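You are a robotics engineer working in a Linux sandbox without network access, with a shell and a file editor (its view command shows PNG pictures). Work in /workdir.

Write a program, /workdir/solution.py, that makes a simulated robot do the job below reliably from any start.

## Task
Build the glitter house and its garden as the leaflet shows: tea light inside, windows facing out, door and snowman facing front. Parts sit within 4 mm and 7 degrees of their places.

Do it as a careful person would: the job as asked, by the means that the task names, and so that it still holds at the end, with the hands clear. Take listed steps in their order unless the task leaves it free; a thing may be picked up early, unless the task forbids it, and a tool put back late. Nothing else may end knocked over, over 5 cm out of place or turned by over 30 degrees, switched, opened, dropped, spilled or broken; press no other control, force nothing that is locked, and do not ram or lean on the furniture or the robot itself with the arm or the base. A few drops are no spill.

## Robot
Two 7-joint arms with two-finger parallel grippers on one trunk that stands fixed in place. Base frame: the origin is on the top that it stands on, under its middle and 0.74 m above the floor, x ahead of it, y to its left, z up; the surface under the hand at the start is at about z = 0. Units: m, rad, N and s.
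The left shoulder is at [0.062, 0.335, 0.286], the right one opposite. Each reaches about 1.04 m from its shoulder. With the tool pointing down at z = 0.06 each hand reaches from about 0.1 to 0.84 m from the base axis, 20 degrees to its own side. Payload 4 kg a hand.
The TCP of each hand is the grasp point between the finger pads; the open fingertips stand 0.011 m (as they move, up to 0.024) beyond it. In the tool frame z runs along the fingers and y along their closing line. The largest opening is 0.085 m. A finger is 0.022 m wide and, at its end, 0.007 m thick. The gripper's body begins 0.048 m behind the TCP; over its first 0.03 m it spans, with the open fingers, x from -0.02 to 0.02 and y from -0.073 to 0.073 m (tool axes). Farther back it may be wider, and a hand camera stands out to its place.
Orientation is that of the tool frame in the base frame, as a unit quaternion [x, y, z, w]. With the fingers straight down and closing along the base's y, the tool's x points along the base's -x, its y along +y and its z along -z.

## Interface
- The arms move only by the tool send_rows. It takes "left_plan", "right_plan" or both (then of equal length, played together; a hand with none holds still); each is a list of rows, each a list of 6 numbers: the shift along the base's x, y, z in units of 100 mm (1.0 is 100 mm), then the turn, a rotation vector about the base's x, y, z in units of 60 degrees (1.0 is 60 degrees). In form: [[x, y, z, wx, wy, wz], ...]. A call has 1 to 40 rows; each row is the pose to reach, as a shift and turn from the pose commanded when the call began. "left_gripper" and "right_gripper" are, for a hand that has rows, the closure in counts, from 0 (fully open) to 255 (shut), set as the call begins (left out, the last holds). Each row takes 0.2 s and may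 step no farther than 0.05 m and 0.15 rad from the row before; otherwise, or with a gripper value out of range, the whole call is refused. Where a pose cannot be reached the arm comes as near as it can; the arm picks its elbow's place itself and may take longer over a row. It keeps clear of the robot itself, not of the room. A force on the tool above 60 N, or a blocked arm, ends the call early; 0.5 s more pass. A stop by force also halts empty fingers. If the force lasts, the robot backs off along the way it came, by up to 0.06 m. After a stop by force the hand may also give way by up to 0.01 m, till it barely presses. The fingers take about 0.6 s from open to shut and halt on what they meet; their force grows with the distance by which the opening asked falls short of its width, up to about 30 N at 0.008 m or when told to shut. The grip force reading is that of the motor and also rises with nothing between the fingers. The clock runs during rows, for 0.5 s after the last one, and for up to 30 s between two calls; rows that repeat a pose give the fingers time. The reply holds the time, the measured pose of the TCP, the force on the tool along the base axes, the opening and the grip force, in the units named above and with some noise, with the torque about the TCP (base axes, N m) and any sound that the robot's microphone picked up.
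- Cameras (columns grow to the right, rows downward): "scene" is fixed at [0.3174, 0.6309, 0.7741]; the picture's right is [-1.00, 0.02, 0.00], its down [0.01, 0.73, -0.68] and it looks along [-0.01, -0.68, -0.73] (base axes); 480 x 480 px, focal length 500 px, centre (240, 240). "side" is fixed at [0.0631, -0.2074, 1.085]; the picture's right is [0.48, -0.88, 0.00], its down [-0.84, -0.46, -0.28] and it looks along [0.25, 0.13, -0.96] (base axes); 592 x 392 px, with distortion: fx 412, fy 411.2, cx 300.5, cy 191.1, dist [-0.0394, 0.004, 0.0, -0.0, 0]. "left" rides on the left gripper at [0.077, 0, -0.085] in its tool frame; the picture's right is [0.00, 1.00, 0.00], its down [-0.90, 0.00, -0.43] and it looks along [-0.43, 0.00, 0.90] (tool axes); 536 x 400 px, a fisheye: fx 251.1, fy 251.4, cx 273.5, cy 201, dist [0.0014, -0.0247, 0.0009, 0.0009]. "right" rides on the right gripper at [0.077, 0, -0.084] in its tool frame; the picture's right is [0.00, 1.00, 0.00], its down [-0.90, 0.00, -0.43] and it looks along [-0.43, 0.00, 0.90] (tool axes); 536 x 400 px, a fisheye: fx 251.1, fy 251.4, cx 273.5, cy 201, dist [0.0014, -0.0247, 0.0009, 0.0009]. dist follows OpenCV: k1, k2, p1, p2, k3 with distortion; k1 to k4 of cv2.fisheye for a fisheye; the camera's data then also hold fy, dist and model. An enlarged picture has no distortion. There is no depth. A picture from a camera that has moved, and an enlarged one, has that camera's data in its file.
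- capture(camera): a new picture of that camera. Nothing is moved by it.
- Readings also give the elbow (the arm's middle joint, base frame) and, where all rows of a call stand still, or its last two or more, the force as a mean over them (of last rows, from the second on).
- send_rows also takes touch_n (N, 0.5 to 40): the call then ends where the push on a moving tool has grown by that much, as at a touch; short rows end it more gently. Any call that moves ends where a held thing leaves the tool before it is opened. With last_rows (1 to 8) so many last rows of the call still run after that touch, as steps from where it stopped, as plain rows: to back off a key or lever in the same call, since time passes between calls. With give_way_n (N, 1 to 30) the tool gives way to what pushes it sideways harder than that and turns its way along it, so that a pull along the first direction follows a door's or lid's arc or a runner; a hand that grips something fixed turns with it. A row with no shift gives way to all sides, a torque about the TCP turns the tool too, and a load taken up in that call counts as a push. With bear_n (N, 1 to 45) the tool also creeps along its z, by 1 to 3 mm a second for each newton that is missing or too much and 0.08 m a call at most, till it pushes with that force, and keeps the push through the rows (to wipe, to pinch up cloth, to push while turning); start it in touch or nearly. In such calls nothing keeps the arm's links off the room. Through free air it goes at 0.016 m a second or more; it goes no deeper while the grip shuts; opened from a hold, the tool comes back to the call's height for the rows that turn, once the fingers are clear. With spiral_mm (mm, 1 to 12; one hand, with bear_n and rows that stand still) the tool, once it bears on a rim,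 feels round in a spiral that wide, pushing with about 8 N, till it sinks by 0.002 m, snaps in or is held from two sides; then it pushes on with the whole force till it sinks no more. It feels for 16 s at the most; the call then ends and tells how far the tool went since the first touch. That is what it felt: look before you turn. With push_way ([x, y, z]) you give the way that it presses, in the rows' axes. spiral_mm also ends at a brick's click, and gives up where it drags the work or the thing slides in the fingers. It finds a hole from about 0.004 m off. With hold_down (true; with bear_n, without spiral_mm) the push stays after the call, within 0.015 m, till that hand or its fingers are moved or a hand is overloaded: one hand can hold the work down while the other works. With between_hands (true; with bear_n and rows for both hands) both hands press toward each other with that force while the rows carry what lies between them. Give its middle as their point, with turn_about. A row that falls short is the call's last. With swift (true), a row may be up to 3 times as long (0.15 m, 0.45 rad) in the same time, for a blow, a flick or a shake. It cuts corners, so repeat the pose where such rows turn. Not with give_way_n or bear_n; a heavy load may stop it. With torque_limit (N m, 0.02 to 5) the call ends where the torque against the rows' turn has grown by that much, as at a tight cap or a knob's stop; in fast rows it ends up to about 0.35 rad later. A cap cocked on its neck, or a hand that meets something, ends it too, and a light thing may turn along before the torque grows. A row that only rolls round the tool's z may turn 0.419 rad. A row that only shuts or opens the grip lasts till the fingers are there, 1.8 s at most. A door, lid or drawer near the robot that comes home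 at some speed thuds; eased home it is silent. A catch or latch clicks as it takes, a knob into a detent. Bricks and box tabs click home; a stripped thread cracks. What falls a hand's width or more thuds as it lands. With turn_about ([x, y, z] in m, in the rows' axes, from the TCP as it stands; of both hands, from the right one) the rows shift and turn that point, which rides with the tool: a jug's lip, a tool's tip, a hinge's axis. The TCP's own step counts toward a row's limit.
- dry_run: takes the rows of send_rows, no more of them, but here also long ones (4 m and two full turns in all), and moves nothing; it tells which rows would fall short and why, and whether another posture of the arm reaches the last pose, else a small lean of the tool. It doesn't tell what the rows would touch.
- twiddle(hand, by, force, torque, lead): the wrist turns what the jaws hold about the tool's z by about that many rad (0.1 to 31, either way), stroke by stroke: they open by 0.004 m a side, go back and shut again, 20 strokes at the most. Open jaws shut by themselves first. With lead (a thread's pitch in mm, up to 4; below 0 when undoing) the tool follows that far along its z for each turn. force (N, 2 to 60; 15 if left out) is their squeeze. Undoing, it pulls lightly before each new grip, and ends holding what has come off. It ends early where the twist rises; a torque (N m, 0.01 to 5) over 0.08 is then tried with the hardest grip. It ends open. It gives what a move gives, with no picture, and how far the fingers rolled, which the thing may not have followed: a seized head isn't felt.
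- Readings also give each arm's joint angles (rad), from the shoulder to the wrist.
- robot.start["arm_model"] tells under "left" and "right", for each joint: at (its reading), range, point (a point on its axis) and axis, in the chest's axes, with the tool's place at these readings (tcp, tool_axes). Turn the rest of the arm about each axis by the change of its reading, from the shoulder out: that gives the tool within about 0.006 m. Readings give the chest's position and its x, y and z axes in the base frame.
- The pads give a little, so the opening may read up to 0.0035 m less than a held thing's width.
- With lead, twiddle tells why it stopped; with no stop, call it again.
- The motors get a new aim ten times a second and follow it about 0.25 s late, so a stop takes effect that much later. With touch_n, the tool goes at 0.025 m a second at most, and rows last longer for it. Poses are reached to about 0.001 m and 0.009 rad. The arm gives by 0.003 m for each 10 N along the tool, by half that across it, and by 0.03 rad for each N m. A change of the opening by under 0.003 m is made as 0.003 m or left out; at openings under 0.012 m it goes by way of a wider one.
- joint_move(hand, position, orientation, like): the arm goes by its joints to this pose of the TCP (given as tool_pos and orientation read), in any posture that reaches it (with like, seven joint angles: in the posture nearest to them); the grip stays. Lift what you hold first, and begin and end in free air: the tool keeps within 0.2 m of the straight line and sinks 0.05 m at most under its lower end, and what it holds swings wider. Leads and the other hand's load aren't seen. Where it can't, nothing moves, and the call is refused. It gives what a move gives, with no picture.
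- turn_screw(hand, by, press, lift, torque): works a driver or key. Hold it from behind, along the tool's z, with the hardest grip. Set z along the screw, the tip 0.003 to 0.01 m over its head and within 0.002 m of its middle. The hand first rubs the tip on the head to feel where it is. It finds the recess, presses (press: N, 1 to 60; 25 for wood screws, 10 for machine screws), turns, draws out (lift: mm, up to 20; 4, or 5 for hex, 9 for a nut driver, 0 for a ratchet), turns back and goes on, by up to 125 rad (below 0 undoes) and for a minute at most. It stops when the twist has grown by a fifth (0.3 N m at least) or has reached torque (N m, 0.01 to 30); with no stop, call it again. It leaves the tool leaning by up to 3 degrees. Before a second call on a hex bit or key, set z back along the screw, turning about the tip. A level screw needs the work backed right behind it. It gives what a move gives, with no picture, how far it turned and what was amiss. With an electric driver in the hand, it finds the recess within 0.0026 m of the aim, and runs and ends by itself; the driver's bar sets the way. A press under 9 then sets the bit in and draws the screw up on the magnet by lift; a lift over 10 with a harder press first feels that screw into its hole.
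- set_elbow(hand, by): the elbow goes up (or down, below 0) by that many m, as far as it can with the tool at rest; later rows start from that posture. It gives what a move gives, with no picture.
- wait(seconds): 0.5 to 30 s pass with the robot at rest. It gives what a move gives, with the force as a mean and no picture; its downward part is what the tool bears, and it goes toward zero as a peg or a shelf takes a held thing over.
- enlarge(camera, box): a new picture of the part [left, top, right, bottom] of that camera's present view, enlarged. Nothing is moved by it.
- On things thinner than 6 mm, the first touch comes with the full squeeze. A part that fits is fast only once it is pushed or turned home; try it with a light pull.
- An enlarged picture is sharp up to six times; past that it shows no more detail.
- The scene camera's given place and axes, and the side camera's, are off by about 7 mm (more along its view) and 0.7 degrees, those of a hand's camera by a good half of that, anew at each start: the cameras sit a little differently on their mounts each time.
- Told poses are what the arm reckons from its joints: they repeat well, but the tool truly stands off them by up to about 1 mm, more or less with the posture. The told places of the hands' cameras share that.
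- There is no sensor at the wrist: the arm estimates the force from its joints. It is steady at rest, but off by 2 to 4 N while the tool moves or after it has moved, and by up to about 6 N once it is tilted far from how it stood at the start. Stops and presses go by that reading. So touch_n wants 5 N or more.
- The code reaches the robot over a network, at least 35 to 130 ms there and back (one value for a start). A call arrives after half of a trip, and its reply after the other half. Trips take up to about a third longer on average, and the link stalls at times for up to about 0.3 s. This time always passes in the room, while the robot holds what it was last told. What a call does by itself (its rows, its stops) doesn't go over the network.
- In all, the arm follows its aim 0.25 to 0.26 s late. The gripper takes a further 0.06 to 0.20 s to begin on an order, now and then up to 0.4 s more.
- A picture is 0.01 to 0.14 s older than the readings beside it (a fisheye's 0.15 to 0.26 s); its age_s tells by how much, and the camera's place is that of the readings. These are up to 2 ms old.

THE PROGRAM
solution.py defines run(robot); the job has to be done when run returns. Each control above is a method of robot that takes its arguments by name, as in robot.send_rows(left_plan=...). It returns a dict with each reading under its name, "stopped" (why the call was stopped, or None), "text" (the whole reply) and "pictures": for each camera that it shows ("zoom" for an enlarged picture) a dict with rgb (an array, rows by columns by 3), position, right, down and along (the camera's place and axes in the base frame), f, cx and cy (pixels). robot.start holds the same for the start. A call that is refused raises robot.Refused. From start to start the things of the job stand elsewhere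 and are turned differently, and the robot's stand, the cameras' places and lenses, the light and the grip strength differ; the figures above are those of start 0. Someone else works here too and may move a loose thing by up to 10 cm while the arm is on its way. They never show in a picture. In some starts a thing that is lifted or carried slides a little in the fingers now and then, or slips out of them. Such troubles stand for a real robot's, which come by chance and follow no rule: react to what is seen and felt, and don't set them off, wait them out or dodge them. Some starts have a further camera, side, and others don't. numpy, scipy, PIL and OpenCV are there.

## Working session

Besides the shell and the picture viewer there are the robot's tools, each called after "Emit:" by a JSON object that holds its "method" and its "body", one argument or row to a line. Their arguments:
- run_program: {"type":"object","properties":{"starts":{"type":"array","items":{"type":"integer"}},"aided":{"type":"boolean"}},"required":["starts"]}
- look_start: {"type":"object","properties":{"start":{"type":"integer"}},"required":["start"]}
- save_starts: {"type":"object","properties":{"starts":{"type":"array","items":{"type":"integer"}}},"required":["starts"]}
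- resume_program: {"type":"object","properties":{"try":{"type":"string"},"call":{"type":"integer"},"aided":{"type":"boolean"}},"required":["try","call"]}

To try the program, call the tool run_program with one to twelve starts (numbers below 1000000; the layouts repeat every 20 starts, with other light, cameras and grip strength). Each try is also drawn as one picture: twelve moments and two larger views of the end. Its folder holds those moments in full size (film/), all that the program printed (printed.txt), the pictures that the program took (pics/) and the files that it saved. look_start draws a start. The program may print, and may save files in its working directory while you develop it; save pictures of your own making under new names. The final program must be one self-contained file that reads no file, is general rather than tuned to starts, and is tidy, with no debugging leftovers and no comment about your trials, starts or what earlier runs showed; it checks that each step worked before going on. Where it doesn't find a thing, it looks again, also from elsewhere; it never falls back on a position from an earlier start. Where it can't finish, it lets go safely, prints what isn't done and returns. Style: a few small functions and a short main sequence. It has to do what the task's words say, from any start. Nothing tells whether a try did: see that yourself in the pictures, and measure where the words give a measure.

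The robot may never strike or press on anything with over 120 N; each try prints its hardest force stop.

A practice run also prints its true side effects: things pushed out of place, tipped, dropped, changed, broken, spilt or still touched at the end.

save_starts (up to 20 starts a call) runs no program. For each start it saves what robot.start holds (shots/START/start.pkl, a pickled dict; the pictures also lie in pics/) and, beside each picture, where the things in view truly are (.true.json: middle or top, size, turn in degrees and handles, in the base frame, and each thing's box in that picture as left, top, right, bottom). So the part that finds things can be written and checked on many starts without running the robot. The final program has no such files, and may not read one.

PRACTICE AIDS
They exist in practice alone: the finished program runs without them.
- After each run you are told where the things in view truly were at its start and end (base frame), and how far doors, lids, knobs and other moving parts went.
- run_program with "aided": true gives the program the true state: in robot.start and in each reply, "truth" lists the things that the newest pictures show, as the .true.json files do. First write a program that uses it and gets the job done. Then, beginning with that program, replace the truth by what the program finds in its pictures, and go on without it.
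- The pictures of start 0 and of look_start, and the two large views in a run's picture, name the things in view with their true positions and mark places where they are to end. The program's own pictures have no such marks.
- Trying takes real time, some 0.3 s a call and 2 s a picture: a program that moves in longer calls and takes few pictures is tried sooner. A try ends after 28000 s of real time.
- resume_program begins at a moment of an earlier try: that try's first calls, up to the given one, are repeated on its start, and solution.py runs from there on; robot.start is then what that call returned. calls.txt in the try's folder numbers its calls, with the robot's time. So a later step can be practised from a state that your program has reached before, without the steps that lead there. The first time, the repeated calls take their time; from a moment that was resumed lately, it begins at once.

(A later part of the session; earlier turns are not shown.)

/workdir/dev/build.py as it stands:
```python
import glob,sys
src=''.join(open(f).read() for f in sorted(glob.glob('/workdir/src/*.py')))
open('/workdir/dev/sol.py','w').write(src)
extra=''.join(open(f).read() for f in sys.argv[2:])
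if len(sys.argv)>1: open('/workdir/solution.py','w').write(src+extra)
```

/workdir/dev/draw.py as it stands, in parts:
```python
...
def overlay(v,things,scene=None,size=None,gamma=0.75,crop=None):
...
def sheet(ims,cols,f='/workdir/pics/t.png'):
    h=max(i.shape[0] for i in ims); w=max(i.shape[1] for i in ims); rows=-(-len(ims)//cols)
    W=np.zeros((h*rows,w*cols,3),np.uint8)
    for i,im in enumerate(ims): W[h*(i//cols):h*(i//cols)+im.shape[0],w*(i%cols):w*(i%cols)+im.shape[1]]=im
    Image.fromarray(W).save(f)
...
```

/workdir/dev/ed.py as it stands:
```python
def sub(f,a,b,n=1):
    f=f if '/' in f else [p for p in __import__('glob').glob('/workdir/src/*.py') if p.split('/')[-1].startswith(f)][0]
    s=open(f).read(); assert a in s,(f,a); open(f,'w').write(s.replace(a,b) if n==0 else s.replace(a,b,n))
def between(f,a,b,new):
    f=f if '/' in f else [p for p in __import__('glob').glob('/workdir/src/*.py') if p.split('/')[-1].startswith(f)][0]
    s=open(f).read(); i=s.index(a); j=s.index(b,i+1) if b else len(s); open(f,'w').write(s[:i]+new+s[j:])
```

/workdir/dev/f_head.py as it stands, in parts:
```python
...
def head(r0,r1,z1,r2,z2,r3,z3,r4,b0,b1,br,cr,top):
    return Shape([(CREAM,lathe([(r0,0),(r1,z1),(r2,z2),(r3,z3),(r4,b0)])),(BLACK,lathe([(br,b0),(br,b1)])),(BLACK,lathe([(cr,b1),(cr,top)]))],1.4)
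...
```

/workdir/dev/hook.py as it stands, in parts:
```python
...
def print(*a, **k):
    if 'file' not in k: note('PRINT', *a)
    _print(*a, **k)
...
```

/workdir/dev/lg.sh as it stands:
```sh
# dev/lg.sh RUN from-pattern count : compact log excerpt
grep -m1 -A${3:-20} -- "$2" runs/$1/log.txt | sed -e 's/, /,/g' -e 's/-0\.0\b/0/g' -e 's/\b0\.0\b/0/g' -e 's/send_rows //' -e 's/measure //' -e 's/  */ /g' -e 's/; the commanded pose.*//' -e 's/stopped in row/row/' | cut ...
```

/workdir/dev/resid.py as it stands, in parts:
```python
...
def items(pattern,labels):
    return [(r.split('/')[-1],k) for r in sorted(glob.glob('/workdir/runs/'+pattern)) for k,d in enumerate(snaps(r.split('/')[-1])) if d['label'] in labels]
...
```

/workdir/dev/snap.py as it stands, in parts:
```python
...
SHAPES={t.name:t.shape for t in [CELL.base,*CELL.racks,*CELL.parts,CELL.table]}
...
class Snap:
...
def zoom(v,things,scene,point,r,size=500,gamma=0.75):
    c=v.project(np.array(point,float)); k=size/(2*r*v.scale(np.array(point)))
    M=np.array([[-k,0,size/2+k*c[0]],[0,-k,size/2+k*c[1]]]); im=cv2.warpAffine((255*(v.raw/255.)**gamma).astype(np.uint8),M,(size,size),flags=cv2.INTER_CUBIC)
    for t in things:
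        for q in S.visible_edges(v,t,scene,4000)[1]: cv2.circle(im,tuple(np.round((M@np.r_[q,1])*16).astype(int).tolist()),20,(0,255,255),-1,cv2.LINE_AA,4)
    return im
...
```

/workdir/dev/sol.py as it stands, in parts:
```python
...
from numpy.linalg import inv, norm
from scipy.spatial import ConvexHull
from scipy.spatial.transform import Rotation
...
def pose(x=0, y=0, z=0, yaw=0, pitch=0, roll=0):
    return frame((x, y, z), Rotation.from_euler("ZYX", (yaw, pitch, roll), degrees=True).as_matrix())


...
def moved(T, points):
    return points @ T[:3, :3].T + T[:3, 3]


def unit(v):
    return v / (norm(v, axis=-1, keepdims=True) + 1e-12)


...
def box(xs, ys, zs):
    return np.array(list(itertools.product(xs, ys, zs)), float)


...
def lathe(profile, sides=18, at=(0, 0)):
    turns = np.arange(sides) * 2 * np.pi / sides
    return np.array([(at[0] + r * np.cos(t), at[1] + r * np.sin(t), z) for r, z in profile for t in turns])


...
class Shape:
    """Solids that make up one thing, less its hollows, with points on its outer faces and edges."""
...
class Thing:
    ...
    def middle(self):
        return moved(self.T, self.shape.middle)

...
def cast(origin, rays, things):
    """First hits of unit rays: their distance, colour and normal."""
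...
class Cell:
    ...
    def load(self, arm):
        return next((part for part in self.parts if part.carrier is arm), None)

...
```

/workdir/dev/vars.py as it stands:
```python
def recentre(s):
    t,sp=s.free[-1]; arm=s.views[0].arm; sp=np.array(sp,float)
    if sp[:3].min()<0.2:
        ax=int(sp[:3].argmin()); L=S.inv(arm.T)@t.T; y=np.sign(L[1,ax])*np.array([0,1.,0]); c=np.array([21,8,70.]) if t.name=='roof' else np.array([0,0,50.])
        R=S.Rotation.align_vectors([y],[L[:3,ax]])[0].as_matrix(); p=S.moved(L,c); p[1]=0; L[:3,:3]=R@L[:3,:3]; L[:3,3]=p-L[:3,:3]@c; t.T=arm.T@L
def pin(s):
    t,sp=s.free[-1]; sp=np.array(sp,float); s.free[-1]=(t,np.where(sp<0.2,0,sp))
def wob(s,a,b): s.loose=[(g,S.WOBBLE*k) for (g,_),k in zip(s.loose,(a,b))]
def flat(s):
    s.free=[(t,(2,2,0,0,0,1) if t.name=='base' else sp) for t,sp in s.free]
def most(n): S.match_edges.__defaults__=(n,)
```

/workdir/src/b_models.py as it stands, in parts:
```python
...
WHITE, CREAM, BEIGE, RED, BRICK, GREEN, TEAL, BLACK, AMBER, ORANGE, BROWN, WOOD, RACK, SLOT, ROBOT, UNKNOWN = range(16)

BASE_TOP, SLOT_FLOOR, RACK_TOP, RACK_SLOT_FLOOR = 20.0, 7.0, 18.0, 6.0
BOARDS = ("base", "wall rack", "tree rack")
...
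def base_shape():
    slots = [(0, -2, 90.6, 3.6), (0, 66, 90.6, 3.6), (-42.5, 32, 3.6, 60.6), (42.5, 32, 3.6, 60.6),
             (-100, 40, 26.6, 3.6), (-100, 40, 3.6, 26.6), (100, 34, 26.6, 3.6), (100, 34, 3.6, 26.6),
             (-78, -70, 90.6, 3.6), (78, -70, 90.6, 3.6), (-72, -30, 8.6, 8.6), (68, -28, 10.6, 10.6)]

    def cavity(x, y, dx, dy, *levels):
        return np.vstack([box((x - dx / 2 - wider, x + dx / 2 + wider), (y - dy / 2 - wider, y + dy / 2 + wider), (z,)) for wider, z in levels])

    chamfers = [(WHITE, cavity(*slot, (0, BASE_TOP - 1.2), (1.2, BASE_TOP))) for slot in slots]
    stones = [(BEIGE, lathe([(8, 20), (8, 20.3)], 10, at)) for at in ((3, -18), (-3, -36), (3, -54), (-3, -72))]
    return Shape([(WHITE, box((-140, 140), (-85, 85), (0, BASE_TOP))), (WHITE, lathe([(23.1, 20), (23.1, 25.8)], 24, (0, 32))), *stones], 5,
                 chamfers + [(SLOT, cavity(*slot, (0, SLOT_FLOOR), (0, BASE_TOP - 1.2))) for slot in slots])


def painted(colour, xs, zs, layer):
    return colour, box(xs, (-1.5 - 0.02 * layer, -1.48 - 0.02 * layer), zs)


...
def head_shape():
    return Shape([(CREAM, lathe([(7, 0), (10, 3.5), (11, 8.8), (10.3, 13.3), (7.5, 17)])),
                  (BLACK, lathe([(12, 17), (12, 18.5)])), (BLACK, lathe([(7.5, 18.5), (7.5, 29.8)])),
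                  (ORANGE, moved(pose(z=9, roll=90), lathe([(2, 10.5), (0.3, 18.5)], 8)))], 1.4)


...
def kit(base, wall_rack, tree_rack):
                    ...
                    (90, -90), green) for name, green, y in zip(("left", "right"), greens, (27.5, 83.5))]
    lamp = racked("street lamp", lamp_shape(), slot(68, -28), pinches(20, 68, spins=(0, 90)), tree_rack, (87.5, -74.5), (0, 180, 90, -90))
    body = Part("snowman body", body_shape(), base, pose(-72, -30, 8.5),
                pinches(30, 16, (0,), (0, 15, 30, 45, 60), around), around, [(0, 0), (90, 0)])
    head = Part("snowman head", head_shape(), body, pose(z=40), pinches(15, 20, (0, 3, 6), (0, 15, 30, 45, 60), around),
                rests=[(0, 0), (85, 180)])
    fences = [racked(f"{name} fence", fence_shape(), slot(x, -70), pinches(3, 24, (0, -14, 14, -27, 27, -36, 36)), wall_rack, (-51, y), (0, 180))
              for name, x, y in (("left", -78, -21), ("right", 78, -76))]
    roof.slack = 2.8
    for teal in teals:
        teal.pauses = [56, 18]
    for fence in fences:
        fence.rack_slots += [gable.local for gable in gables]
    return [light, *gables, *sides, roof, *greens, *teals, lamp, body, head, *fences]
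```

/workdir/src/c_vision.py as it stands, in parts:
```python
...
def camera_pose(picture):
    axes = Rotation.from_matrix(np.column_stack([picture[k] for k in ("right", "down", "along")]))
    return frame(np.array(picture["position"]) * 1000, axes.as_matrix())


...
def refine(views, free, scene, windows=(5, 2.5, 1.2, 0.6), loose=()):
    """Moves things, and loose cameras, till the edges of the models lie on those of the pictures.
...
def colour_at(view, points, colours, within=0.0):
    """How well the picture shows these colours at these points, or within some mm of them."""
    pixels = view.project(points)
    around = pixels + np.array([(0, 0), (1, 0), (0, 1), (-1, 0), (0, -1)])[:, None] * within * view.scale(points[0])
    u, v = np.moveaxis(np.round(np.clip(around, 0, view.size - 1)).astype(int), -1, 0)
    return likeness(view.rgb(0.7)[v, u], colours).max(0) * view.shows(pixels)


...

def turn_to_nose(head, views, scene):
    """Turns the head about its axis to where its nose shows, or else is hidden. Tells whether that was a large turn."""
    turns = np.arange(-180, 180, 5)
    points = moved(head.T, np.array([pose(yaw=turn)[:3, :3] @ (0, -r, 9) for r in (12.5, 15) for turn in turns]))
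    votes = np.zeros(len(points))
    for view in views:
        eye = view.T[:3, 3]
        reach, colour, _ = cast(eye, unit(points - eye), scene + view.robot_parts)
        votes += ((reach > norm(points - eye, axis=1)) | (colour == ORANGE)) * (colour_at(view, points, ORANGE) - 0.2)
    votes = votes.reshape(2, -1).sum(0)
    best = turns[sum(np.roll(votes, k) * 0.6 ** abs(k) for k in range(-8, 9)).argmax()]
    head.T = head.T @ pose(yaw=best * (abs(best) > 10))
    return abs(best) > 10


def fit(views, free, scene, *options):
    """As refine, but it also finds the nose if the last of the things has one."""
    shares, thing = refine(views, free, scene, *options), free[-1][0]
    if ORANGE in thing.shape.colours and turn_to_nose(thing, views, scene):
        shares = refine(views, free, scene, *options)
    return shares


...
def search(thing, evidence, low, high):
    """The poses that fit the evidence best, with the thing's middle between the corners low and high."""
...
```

View /workdir/pics/t.png

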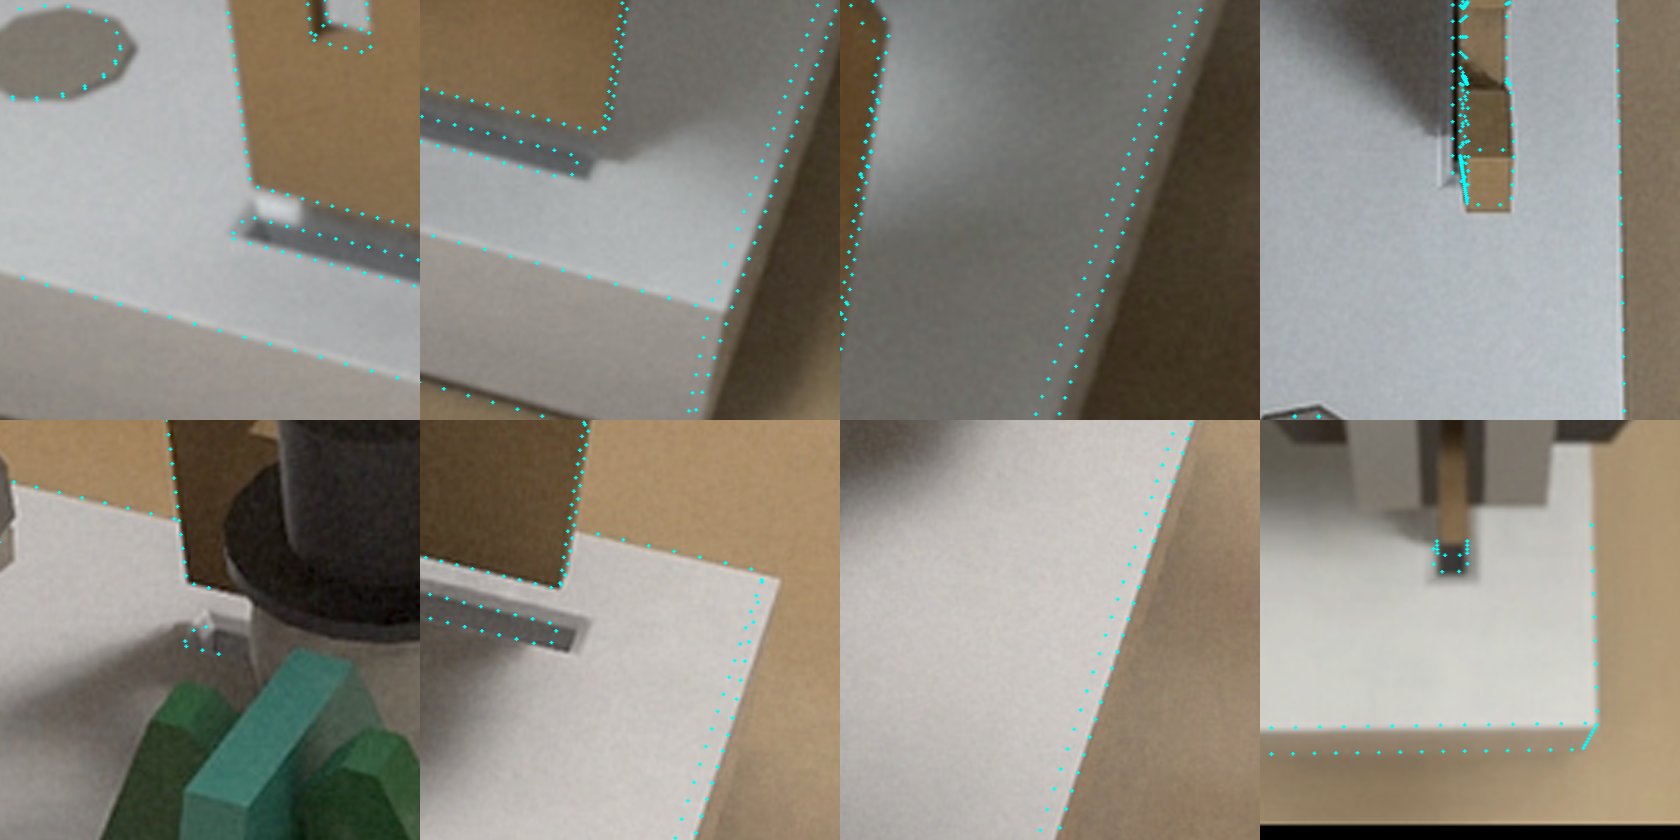

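```bash
cd /workdir/dev; export OMP_NUM_THREADS=1; cat >> vars.py <<'E'
def nobottom():
    sh=SHAPES['base']; sh.edges=sh.edges[sh.edges[:,2]>19-.5]
E
python3 evalm.py "nobottom();recentre(s);pin(s)" "nobottom();recentre(s);pin(s);wob(s,1,2);s.windows=(6,3,1.5,1.5,1.5,.8,.8)" "nobottom();recentre(s);wob(s,1,1.5);s.windows=(4,3,2,1.5,1,.8);most(800)" 2>&1 | cut -c1-420
```

```text
nobottom();recentre(s);pin(s) 
 rms [0.51 0.63 0.82] mean [0.1  0.01 0.58] >1.2: 11 >1.6: 4 of 102 base [0.66 0.72 0.49] wobble [[0.11, 0.47, 0.1, 0.02, 0.01, 0.02], [0.65, 0.66, 0.41, 0.09, 0.1, 0.11]]
   back wall 1#16:[0.1,-1.5,1.3] back wall 3#15:[-1.2,1.4,-0.6] back wall 8#15:[-0.9,1.3,0.1] left teal  8#61:[-0.9,1.3,-0.5] right teal 8#66:[0.6,-1.7,-0.1] right teal 8#67:[-0.3,-2.0,-1.0]
nobottom();recentre(s);pin(s);wob(s,1,2);s.windows=(6,3,1.5,1.5,1.5,.8,.8) 
 rms [0.51 0.57 0.84] mean [0.12 0.01 0.61] >1.2: 7 >1.6: 1 of 102 base [0.64 0.62 0.42] wobble [[0.27, 0.64, 0.24, 0.06, 0.04, 0.05], [0.69, 0.66, 0.49, 0.12, 0.11, 0.14]]
   back wall 3#15:[-1.2,1.7,-0.8]
nobottom();recentre(s);wob(s,1,1.5);s.windows=(4,3,2,1.5,1,.8);most(800) 
 rms [0.47 0.54 0.84] mean [ 0.14 -0.    0.64] >1.2: 4 >1.6: 0 of 102 base [0.59 0.59 0.43] wobble [[0.33, 0.63, 0.27, 0.07, 0.05, 0.06], [0.64, 0.6, 0.44, 0.1, 0.1, 0.12]]
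  
```

```bash
cd /workdir; grep -c "left the tool" runs/01[123]*/log.txt runs/00[5-9]*/printed.txt | grep -v ":0"; bash dev/lg.sh 013_start3 "choose snowman head" 12 240; echo; bash dev/lg.sh 013_start1 "choose snowman head" 26 240
```

```text
runs/012_start15/log.txt:3
runs/007_start1/printed.txt:1
 530 842.5 choose snowman head left on snowman body lean 0/0 grip [-6.0,1.0,31.0]
 533 848.8 #75 check snowman head 0.90 d[0.5,1.0,-0.1,-0.2,-0.1,0.1] true[0.5,-1.2,-0.4] y36.0/42 t0/0.2
 537 854.1 left gap 14.7 F [-0.7,-1.9,1.1] z 45.0 
 538 855.7 pick snowman head
 545 874.8 #76 base 0.86 true[0.3,0.6,-0.2] | snowman body 0.88 true[-0.1,-0.1,1.2] | snowman head 0.89 d[0.3,0.2,-1.3,-0.2,-0.6,0.1] true[0,0.1,1.1] y-97.0/-91 t1/0.8 seat[-0.6,-0.4,12.7,-0.4,-0.5,0.1]
 548 879.2 left gap 14.7 F [0,-1.5,1.3] z 93.9 
 550 879.2 #77 base 0.86 true[0.5,0.7,-0.4] | snowman body 0.87 true[0.1,0,0.9] | snowman head 0.91 d[-0.2,-0.1,0.4,0.2,0.1,-0.8] true[0.1,0.6,0.7] y-97.0/-92 t0/0.3 seat[-0.3,-0.1,-0.1,0.1,-0.1,-1.1]
 554 883.2 #78 base 0.91 true[0.5,0.5,-0.5] | snowman body 0.87 true[0.1,-0.4,0.9] | snowman head 0.90 d[-0.4,0,0.1,0.1,0,0.4] true[0.2,0.2,0.5] y-97.0/-92 t0/0.3 seat[-0.3,-0.1,-0.1,0.1,-0.2,-0.7]
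 554 883.2 place snowman head
 554 883.2 install snowman head DONE off [0.5,0.7]
 561 901.3 choose left fence left on base lean 0/0 grip [-36.0,0,35.0]
 565 909.5 #79 check wall rack 0.76 | left fence 0.57 d[0.3,1.7,0,-0.1,0,0.1] true[-1.0,-0.3,0.1] y-91.0/-91 t0/0.1
 569 915.1 left gap 3.2 F [-1.8,-0.6,0.3] z 54.1 

 724 985.2 choose snowman head right on table lean 37/45 grip [6.0,2.0,36.0]
 727 992.7 #119 check snowman head 0.78 d[-0.5,-0.3,0.3,0.3,-0.4,0.1] true[0.5,-0.9,1.6] y94.0/102 t82/82.6
 727 992.7 #119 check snowman head 0.81 d[0,0,0,0,0,-0.1] true[0.5,-0.9,1.6] y94.0/74 t82/82.5
 728 995.2 right gap 27.2 F [3.1,-2.5,0.3] z 90.9 row 5 (right hand): the arm was blocked (hand on something outside)
 728 995.2 pick RAISED Trouble row 5 (right hand): the arm was blocked (hand on something outside)
 728 995.2 PRINT snowman head: row 5 (right hand): the arm was blocked (hand on something outside)
 731 1000.9 choose snowman head right on table lean 23/60 grip [-1.0,6.0,35.0]
 734 1007.3 #120 check snowman head 0.83 d[-0.3,-0.2,0.6,0.1,-0.1,0] true[0,-0.4,1.7] y94.0/74 t82/82.6
 738 1012.7 right gap 14.8 F [1.7,0.1,0.5] z 31.7 
 739 1014.3 pick snowman head
 745 1027.7 #121 snowman head 0.81 d[0.9,0.8,0.2,1.1,-1.1,1.1] true[-1.5,0.3,-0.6] y157.0/82 t1/1.6 seat[1.4,0.7,4.7,1.0,-1.3,1.2]
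 745 1027.7 #121 snowman head 0.84 d[0.1,0.1,0.1,0.1,0.1,1.5] true[-1.4,0.3,-0.7] y157.0/153 t1/1.5 seat[1.3,0.8,4.8,0.2,-1.6,72.7]
 746 1030.5 SHORT [ -9.1 -10.9 0.9] 51.6 [ 136. 51. 23. 126. 21. 45. -157.] 24
 746 1030.5 place RAISED Trouble the arm fell short
 746 1030.5 PRINT snowman head: the arm fell short
 746 1030.5 place RAISED Trouble no way to the seat of the snowman head
 746 1030.5 PRINT snowman head: no way to the seat of the snowman head
 746 1030.5 place RAISED Trouble no way to the seat of the snowman head
 746 1030.5 PRINT snowman head: no way to the seat of the snowman head
 746 1030.5 place RAISED Trouble no way to the seat of the snowman head
 746 1030.5 PRINT snowman head: no way to the seat of the snowman head
 746 1030.5 place RAISED Trouble no way to the seat of the snowman head
 746 1030.5 PRINT snowman head: no way to the seat of the snowman head
 746 1030.5 place RAISED Trouble no way to the seat of the snowman head
 746 1030.5 PRINT snowman head: no way to the seat of the snowman head
 746 1030.5 place RAISED Trouble no way to the seat of the snowman head
 746 1030.5 PRINT snowman head: no way to the seat of the snowman head
```

```bash
cd /workdir/dev; export OMP_NUM_THREADS=1; cat > z2.py <<'E'
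from evalm import *
CAL=pickle.load(open('/tmp/cal.pkl','rb')); ims=[]
for a in ('3#76','3#78','7#96','1#119'):
    st,k=a.split('#'); run='013_start'+st; k=int(k); C,B,sh=CAL[run]; s=Snap(run,k)
    for v in s.views: v.local=v.told@C[v.arm.side]
    t=s.by['snowman head']; sh=s.refine(); print(a,np.round(sh,2),np.degrees(np.arctan2(t.T[1,0],t.T[0,0])).round(1))
    for v in s.views: ims.append(zoom(v,[t],s.scene,t.middle(),24,400))
ims.append(overlay(v,[],s.scene,400))
sheet(ims,4); print(vec(t.T),[vec(q[0]) for q in v.state],[(n,vec(q.T)[:3]) for n,q in s.by.items() if n in('tray','tree rack')])
E
python3 z2.py 2>&1 | tail
```

```text
3#76 [0.85 0.9  0.88] -91.1
3#78 [0.88 0.87 0.92] -91.7
7#96 [0.8  0.95 0.91] -91.1
1#119 [0.77] 103.0
[ 412.64 -378.32   10.1   106.03    0.24  117.54] [array([ 450.1 ,  400.2 ,  329.9 , -127.12, -127.12,    0.18]), array([ 454.4 , -389.1 ,   90.8 , -165.03,   21.42,   55.48])] [('tray', array([ 280.57, -684.66,    0.  ])), ('tree rack', array([ 274.23, -340.08,   -0.42]))]
```

View /workdir/pics/t.png

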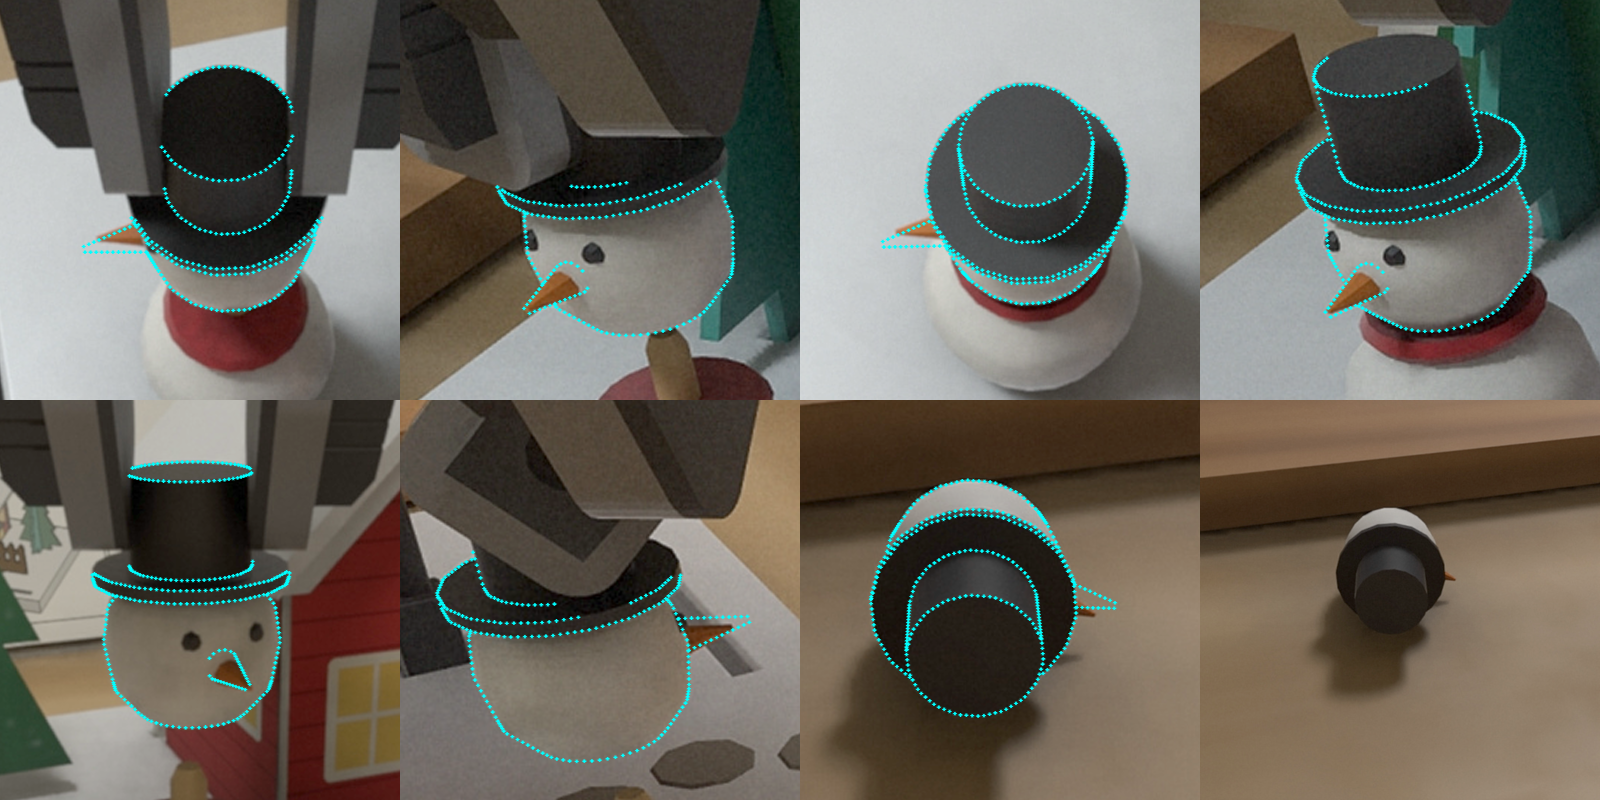

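```bash
cd /workdir/dev; export OMP_NUM_THREADS=1; cat > z2.py <<'E'
from evalm import *
s=Snap('013_start1',119); print([(n,vec(q.T)[[0,1,5]]) for n,q in s.by.items() if n in('tray','leaflet','room wall')], s.views[0].state[1][2])
a=np.array(Image.open('/workdir/shots/1/pics/000_scene.png').convert('RGB'))
import os; fs=sorted(os.listdir('/workdir/runs/013_start1/film')); print(fs)
c=Snap('013_start1',0)
sheet([cv2.resize(a,(640,640))]+[cv2.resize(np.array(Image.open('/workdir/runs/013_start1/film/'+f).convert('RGB')),(640,640)) for f in fs if 'scene' in f][-3:-1],3)
E
python3 z2.py 2>&1 | tail -4 | cut -c1-600; grep -n "^72[6-9]\|^ *72[6-9]" ../runs/013_start1/calls.txt | cut -c1-300
```

```text
[('leaflet', array([449.61,  -8.11, -90.87])), ('tray', array([ 280.57, -684.66,  -90.1 ])), ('room wall', array([700.,   0.,   0.]))] [ 403.  -346.9  529.1]
['00_0s.png', '01_32s.png', '02_103s.png', '03_136s.png', '04_189s.png', '05_243s.png', '06_337s.png', '07_420s.png', '08_528s.png', '09_663s.png', '10_909s.png', '11_1042s.png']
726:726 992.7 s send_rows
727:727 992.8 s enlarge
728:728 995.2 s send_rows
729:729 995.4 s dry_run
```

```bash
cd /workdir/dev; python3 - <<'E'
from draw import *
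ims=[np.array(Image.open(f).convert('RGB')) for f in ('/workdir/runs/013_start1/film/11_1042s.png','/workdir/shots/1/pics/000_right.png','/workdir/shots/1/pics/000_scene.png')]
sheet([cv2.resize(a,(a.shape[1]*560//a.shape[0],560)) for a in ims],3)
E
```

```text
(no output)
```

View /workdir/pics/t.png

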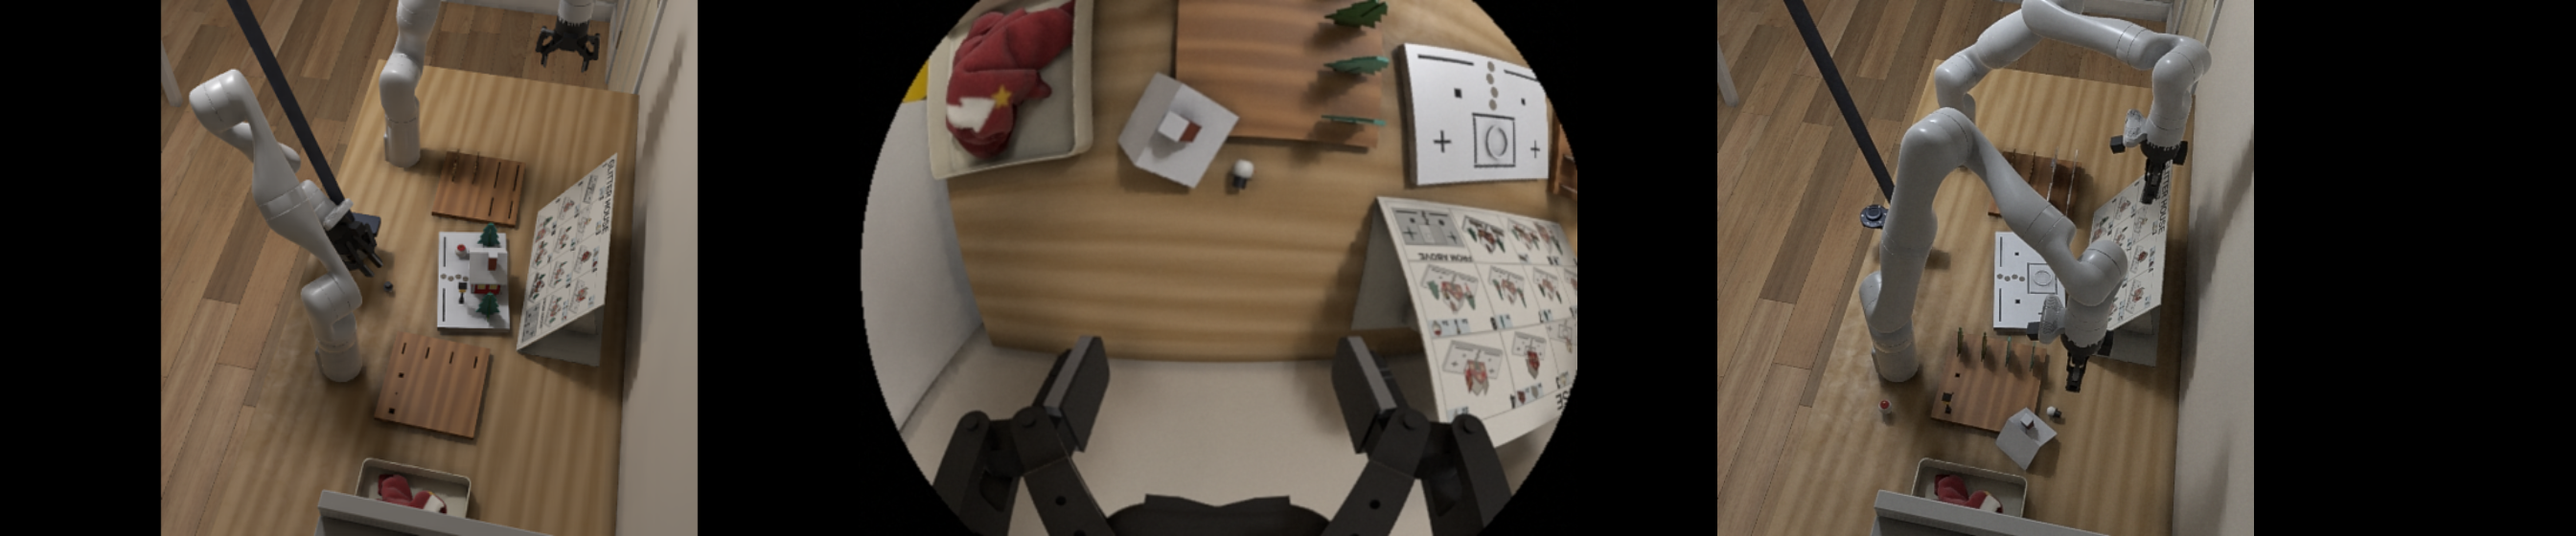

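```bash
cd /workdir/dev; cat > z2.py <<'E'
from draw import *
import pickle
for st in range(20):
    s=pickle.load(open(f'/workdir/shots/{st}/start.pkl','rb')); out=[]
    for side,ys in(('right',(-330,-420,-500)),('left',(300,400))):
      p=s['pictures'][side]; C=S.inv(S.camera_pose(p))
      for y in ys:
        X=np.arange(520,1000,2.); P=S.moved(C,np.column_stack([X,X*0+y,X*0]))
        px=cv2.fisheye.projectPoints(P[None],np.zeros(3),np.zeros(3),np.array([[p['f'],0,p['cx']],[0,p['fy'],p['cy']],[0,0,1.]]),p['dist'])[0][0].astype(np.float32)
        c=cv2.remap(cv2.GaussianBlur(p['rgb'].astype(np.float32),(0,0),1),px[None,:,0],px[None,:,1],1)[0]+5; w=np.log(c[:,2]/c[:,0]); g=np.convolve(w,[1]*5+[-1]*5,'same'); g[:6]=g[-6:]=0
        out.append(int(X[g.argmax()]))
    t=json.load(open(f'/workdir/shots/{st}/pics/000_scene.true.json'))['things']
    print(st,out,[(q['name'][:7],q['centre'][:2]) for q in t if 'leaf' in q['name'] or 'base' in q['name']], max(q['centre'][0] for q in t if 'leaf' not in q['name']))
E
python3 z2.py 2>&1 | tail -20
```

```text
0 [740, 740, 640, 720, 748] [('snowy b', [0.369, -0.046])] 0.433
1 [702, 702, 702, 574, 696] [('snowy b', [0.318, -0.05])] 0.428
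2 [744, 744, 744, 598, 740] [('snowy b', [0.327, 0.003])] 0.523
3 [744, 744, 700, 742, 634] [('snowy b', [0.37, -0.002])] 0.44
4 [748, 748, 700, 750, 690] [('snowy b', [0.333, 0.0])] 0.435
5 [750, 748, 698, 584, 670] [('snowy b', [0.353, 0.016])] 0.479
6 [744, 744, 724, 750, 638] [('snowy b', [0.325, 0.008])] 0.44
7 [742, 742, 708, 642, 758] [('snowy b', [0.309, 0.018])] 0.43
8 [748, 698, 748, 740, 672] [('snowy b', [0.348, 0.043])] 0.433
9 [744, 744, 744, 750, 750] [('snowy b', [0.309, -0.108])] 0.468
10 [744, 742, 662, 638, 736] [('snowy b', [0.32, -0.021])] 0.491
11 [614, 712, 752, 532, 744] [('snowy b', [0.368, 0.1])] 0.433
12 [738, 736, 698, 586, 690] [('snowy b', [0.332, -0.004])] 0.43
13 [696, 698, 700, 652, 692] [('snowy b', [0.309, -0.008])] 0.38
14 [694, 694, 694, 698, 698] [('snowy b', [0.25, -0.08])] 0.446
15 [632, 736, 736, 532, 636] [('snowy b', [0.355, 0.05])] 0.442
16 [652, 654, 654, 534, 646] [('snowy b', [0.251, 0.078])] 0.351
17 [642, 708, 706, 556, 702] [('snowy b', [0.276, 0.033])] 0.454
18 [678, 690, 690, 604, 700] [('snowy b', [0.25, 0.081])] 0.444
19 [642, 640, 592, 640, 638] [('snowy b', [0.255, -0.006])] 0.33
```

```bash
cd /workdir/dev; export OMP_NUM_THREADS=1; cat > e2.py <<'E'
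from ed import *
between('c','def turn_to_nose','def fit(','''def turn_to_nose(head, views, scene):
    """Turns the head about its axis to where its nose shows, or else is hidden. Tells whether that was a large turn."""
    turns = np.arange(-180, 180)
    points = moved(head.T @ pose(yaw=90), lathe([(r, NOSE_HEIGHT) for r in (11.5, 13, 14.5)], len(turns)))
    votes = np.zeros(len(points))
    for view in views:
        eye = view.T[:3, 3]
        reach, colour, _ = cast(eye, unit(points - eye), scene + view.robot_parts)
        votes += ((reach > norm(points - eye, axis=1)) | (colour == ORANGE)) * (colour_at(view, points, ORANGE) - 0.2)
    best = turns[np.argmax(gaussian_filter1d(votes.reshape(3, -1).sum(0), 6, mode="wrap") - np.abs(turns) / 1000)]
    head.T = head.T @ pose(yaw=best)
    return abs(best) > 5


''')
sub('a','from scipy.spatial import','from scipy.ndimage import gaussian_filter1d\nfrom scipy.spatial import')
sub('b','moved(pose(z=9, roll=90), lathe([(2, 10.5), (0.3, 18.5)], 8))','moved(pose(z=NOSE_HEIGHT, roll=90), lathe([(2, 10.3), (0.2, 17.3)], 8))')
sub('b','RACK_TOP, RACK_SLOT_FLOOR = 20.0, 7.0, 18.0, 6.0','RACK_TOP, RACK_SLOT_FLOOR, NOSE_HEIGHT = 20.0, 7.0, 18.0, 6.0, 8.0')
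sub('b','    roof.slack = 2.8\n','    roof.slack, head.freedom = 2.8, light.freedom\n')
between('b','    return Shape([(WHITE, box((-140','def painted','''    shape = Shape([(WHITE, box((-140, 140), (-85, 85), (0, BASE_TOP))), (WHITE, lathe([(23.1, 20), (23.1, 25.8)], 24, (0, 32))), *stones], 5,
                  chamfers + [(SLOT, cavity(*slot, (0, SLOT_FLOOR), (0, BASE_TOP - 1.2))) for slot in slots])
    shape.edges = shape.edges[shape.edges[:, 2] > BASE_TOP - 1.5]  # the sides take on the table's colour, which blurs the lower edges
    return shape


''')
E
python3 e2.py; python3 build.py; cat > z2.py <<'E'
from evalm import *
import re
CAL=pickle.load(open('/tmp/cal.pkl','rb'))
for z in (7.5,8,8.5):
  S.NOSE_HEIGHT=z; out=[]
  for st in (3,7,8,13):
    run=f'013_start{st}'; C=CAL[run][0]; seen=set()
    for l in open(f'/workdir/runs/{run}/log.txt'):
        m=re.search(r'#(\d+) (\w+) .*snowman head.* y(-?\d+).0/-?\d+ t(\d+)',l)
        if not m or m[1] in seen or int(m[4])>10: continue
        seen.add(m[1]); s=Snap(run,int(m[1])); t=s.by['snowman head']
        for v in s.views: v.local=v.told@C[v.arm.side]
        s.free[-1]=(t,np.r_[s.free[-1][1][:5],0]); sh=S.fit(s.views,s.free,s.scene,s.windows,s.loose)
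        out.append(f"{m[2][0]}{(np.degrees(np.arctan2(t.T[1,0],t.T[0,0]))-int(m[3])+180)%360-180:.0f}")
  print(z,*out)
E
python3 z2.py 2>&1 | tail; grep -h "spot leaflet" ../runs/01[23]*/log.txt | cut -c12-60 | sort -u | head -12
```

```text
7.5 e3 e1 c0 m-2 m-2 m-2 e1 e1 c0 m1 m1 m1 e-67 e-1 e0 e-0
8 e1 e2 c0 m1 m1 m-0 e-1 e-0 c-2 m-2 m-2 m-2 e-67 e1 e-1 e-1
8.5 e-1 e2 c1 m3 m3 m2 e-4 e-1 c-3 m-5 m-5 m-4 e-67 e2 e-3 e-3
 spot leaflet 0.65 [494.8, 32.6, 0.0, 0.0, 0.0, -
 spot leaflet 0.66 [484.5, -28.5, 0.0, 0.0, 0.0, 
 spot leaflet 0.67 [487.9, 18.3, 0.0, 0.0, 0.0, -
 spot leaflet 0.71 [449.1, -24.1, 0.0, 0.0, 0.0, 
 spot leaflet 0.71 [451.2, -33.1, 0.0, 0.0, 0.0, 
 spot leaflet 0.73 [500.7, 30.1, 0.0, 0.0, 0.0, -
 spot leaflet 0.75 [496.0, 60.5, 0.0, 0.0, 0.0, -
 spot leaflet 0.76 [497.5, -44.5, 0.0, 0.0, 0.0, 
 spot leaflet 0.77 [496.9, 2.3, 0.0, 0.0, 0.0, -8
 spot leaflet 0.78 [452.7, -32.9, 0.0, 0.0, 0.0, 
 spot leaflet 0.79 [457.7, -42.9, 0.0, 0.0, 0.0, 
```

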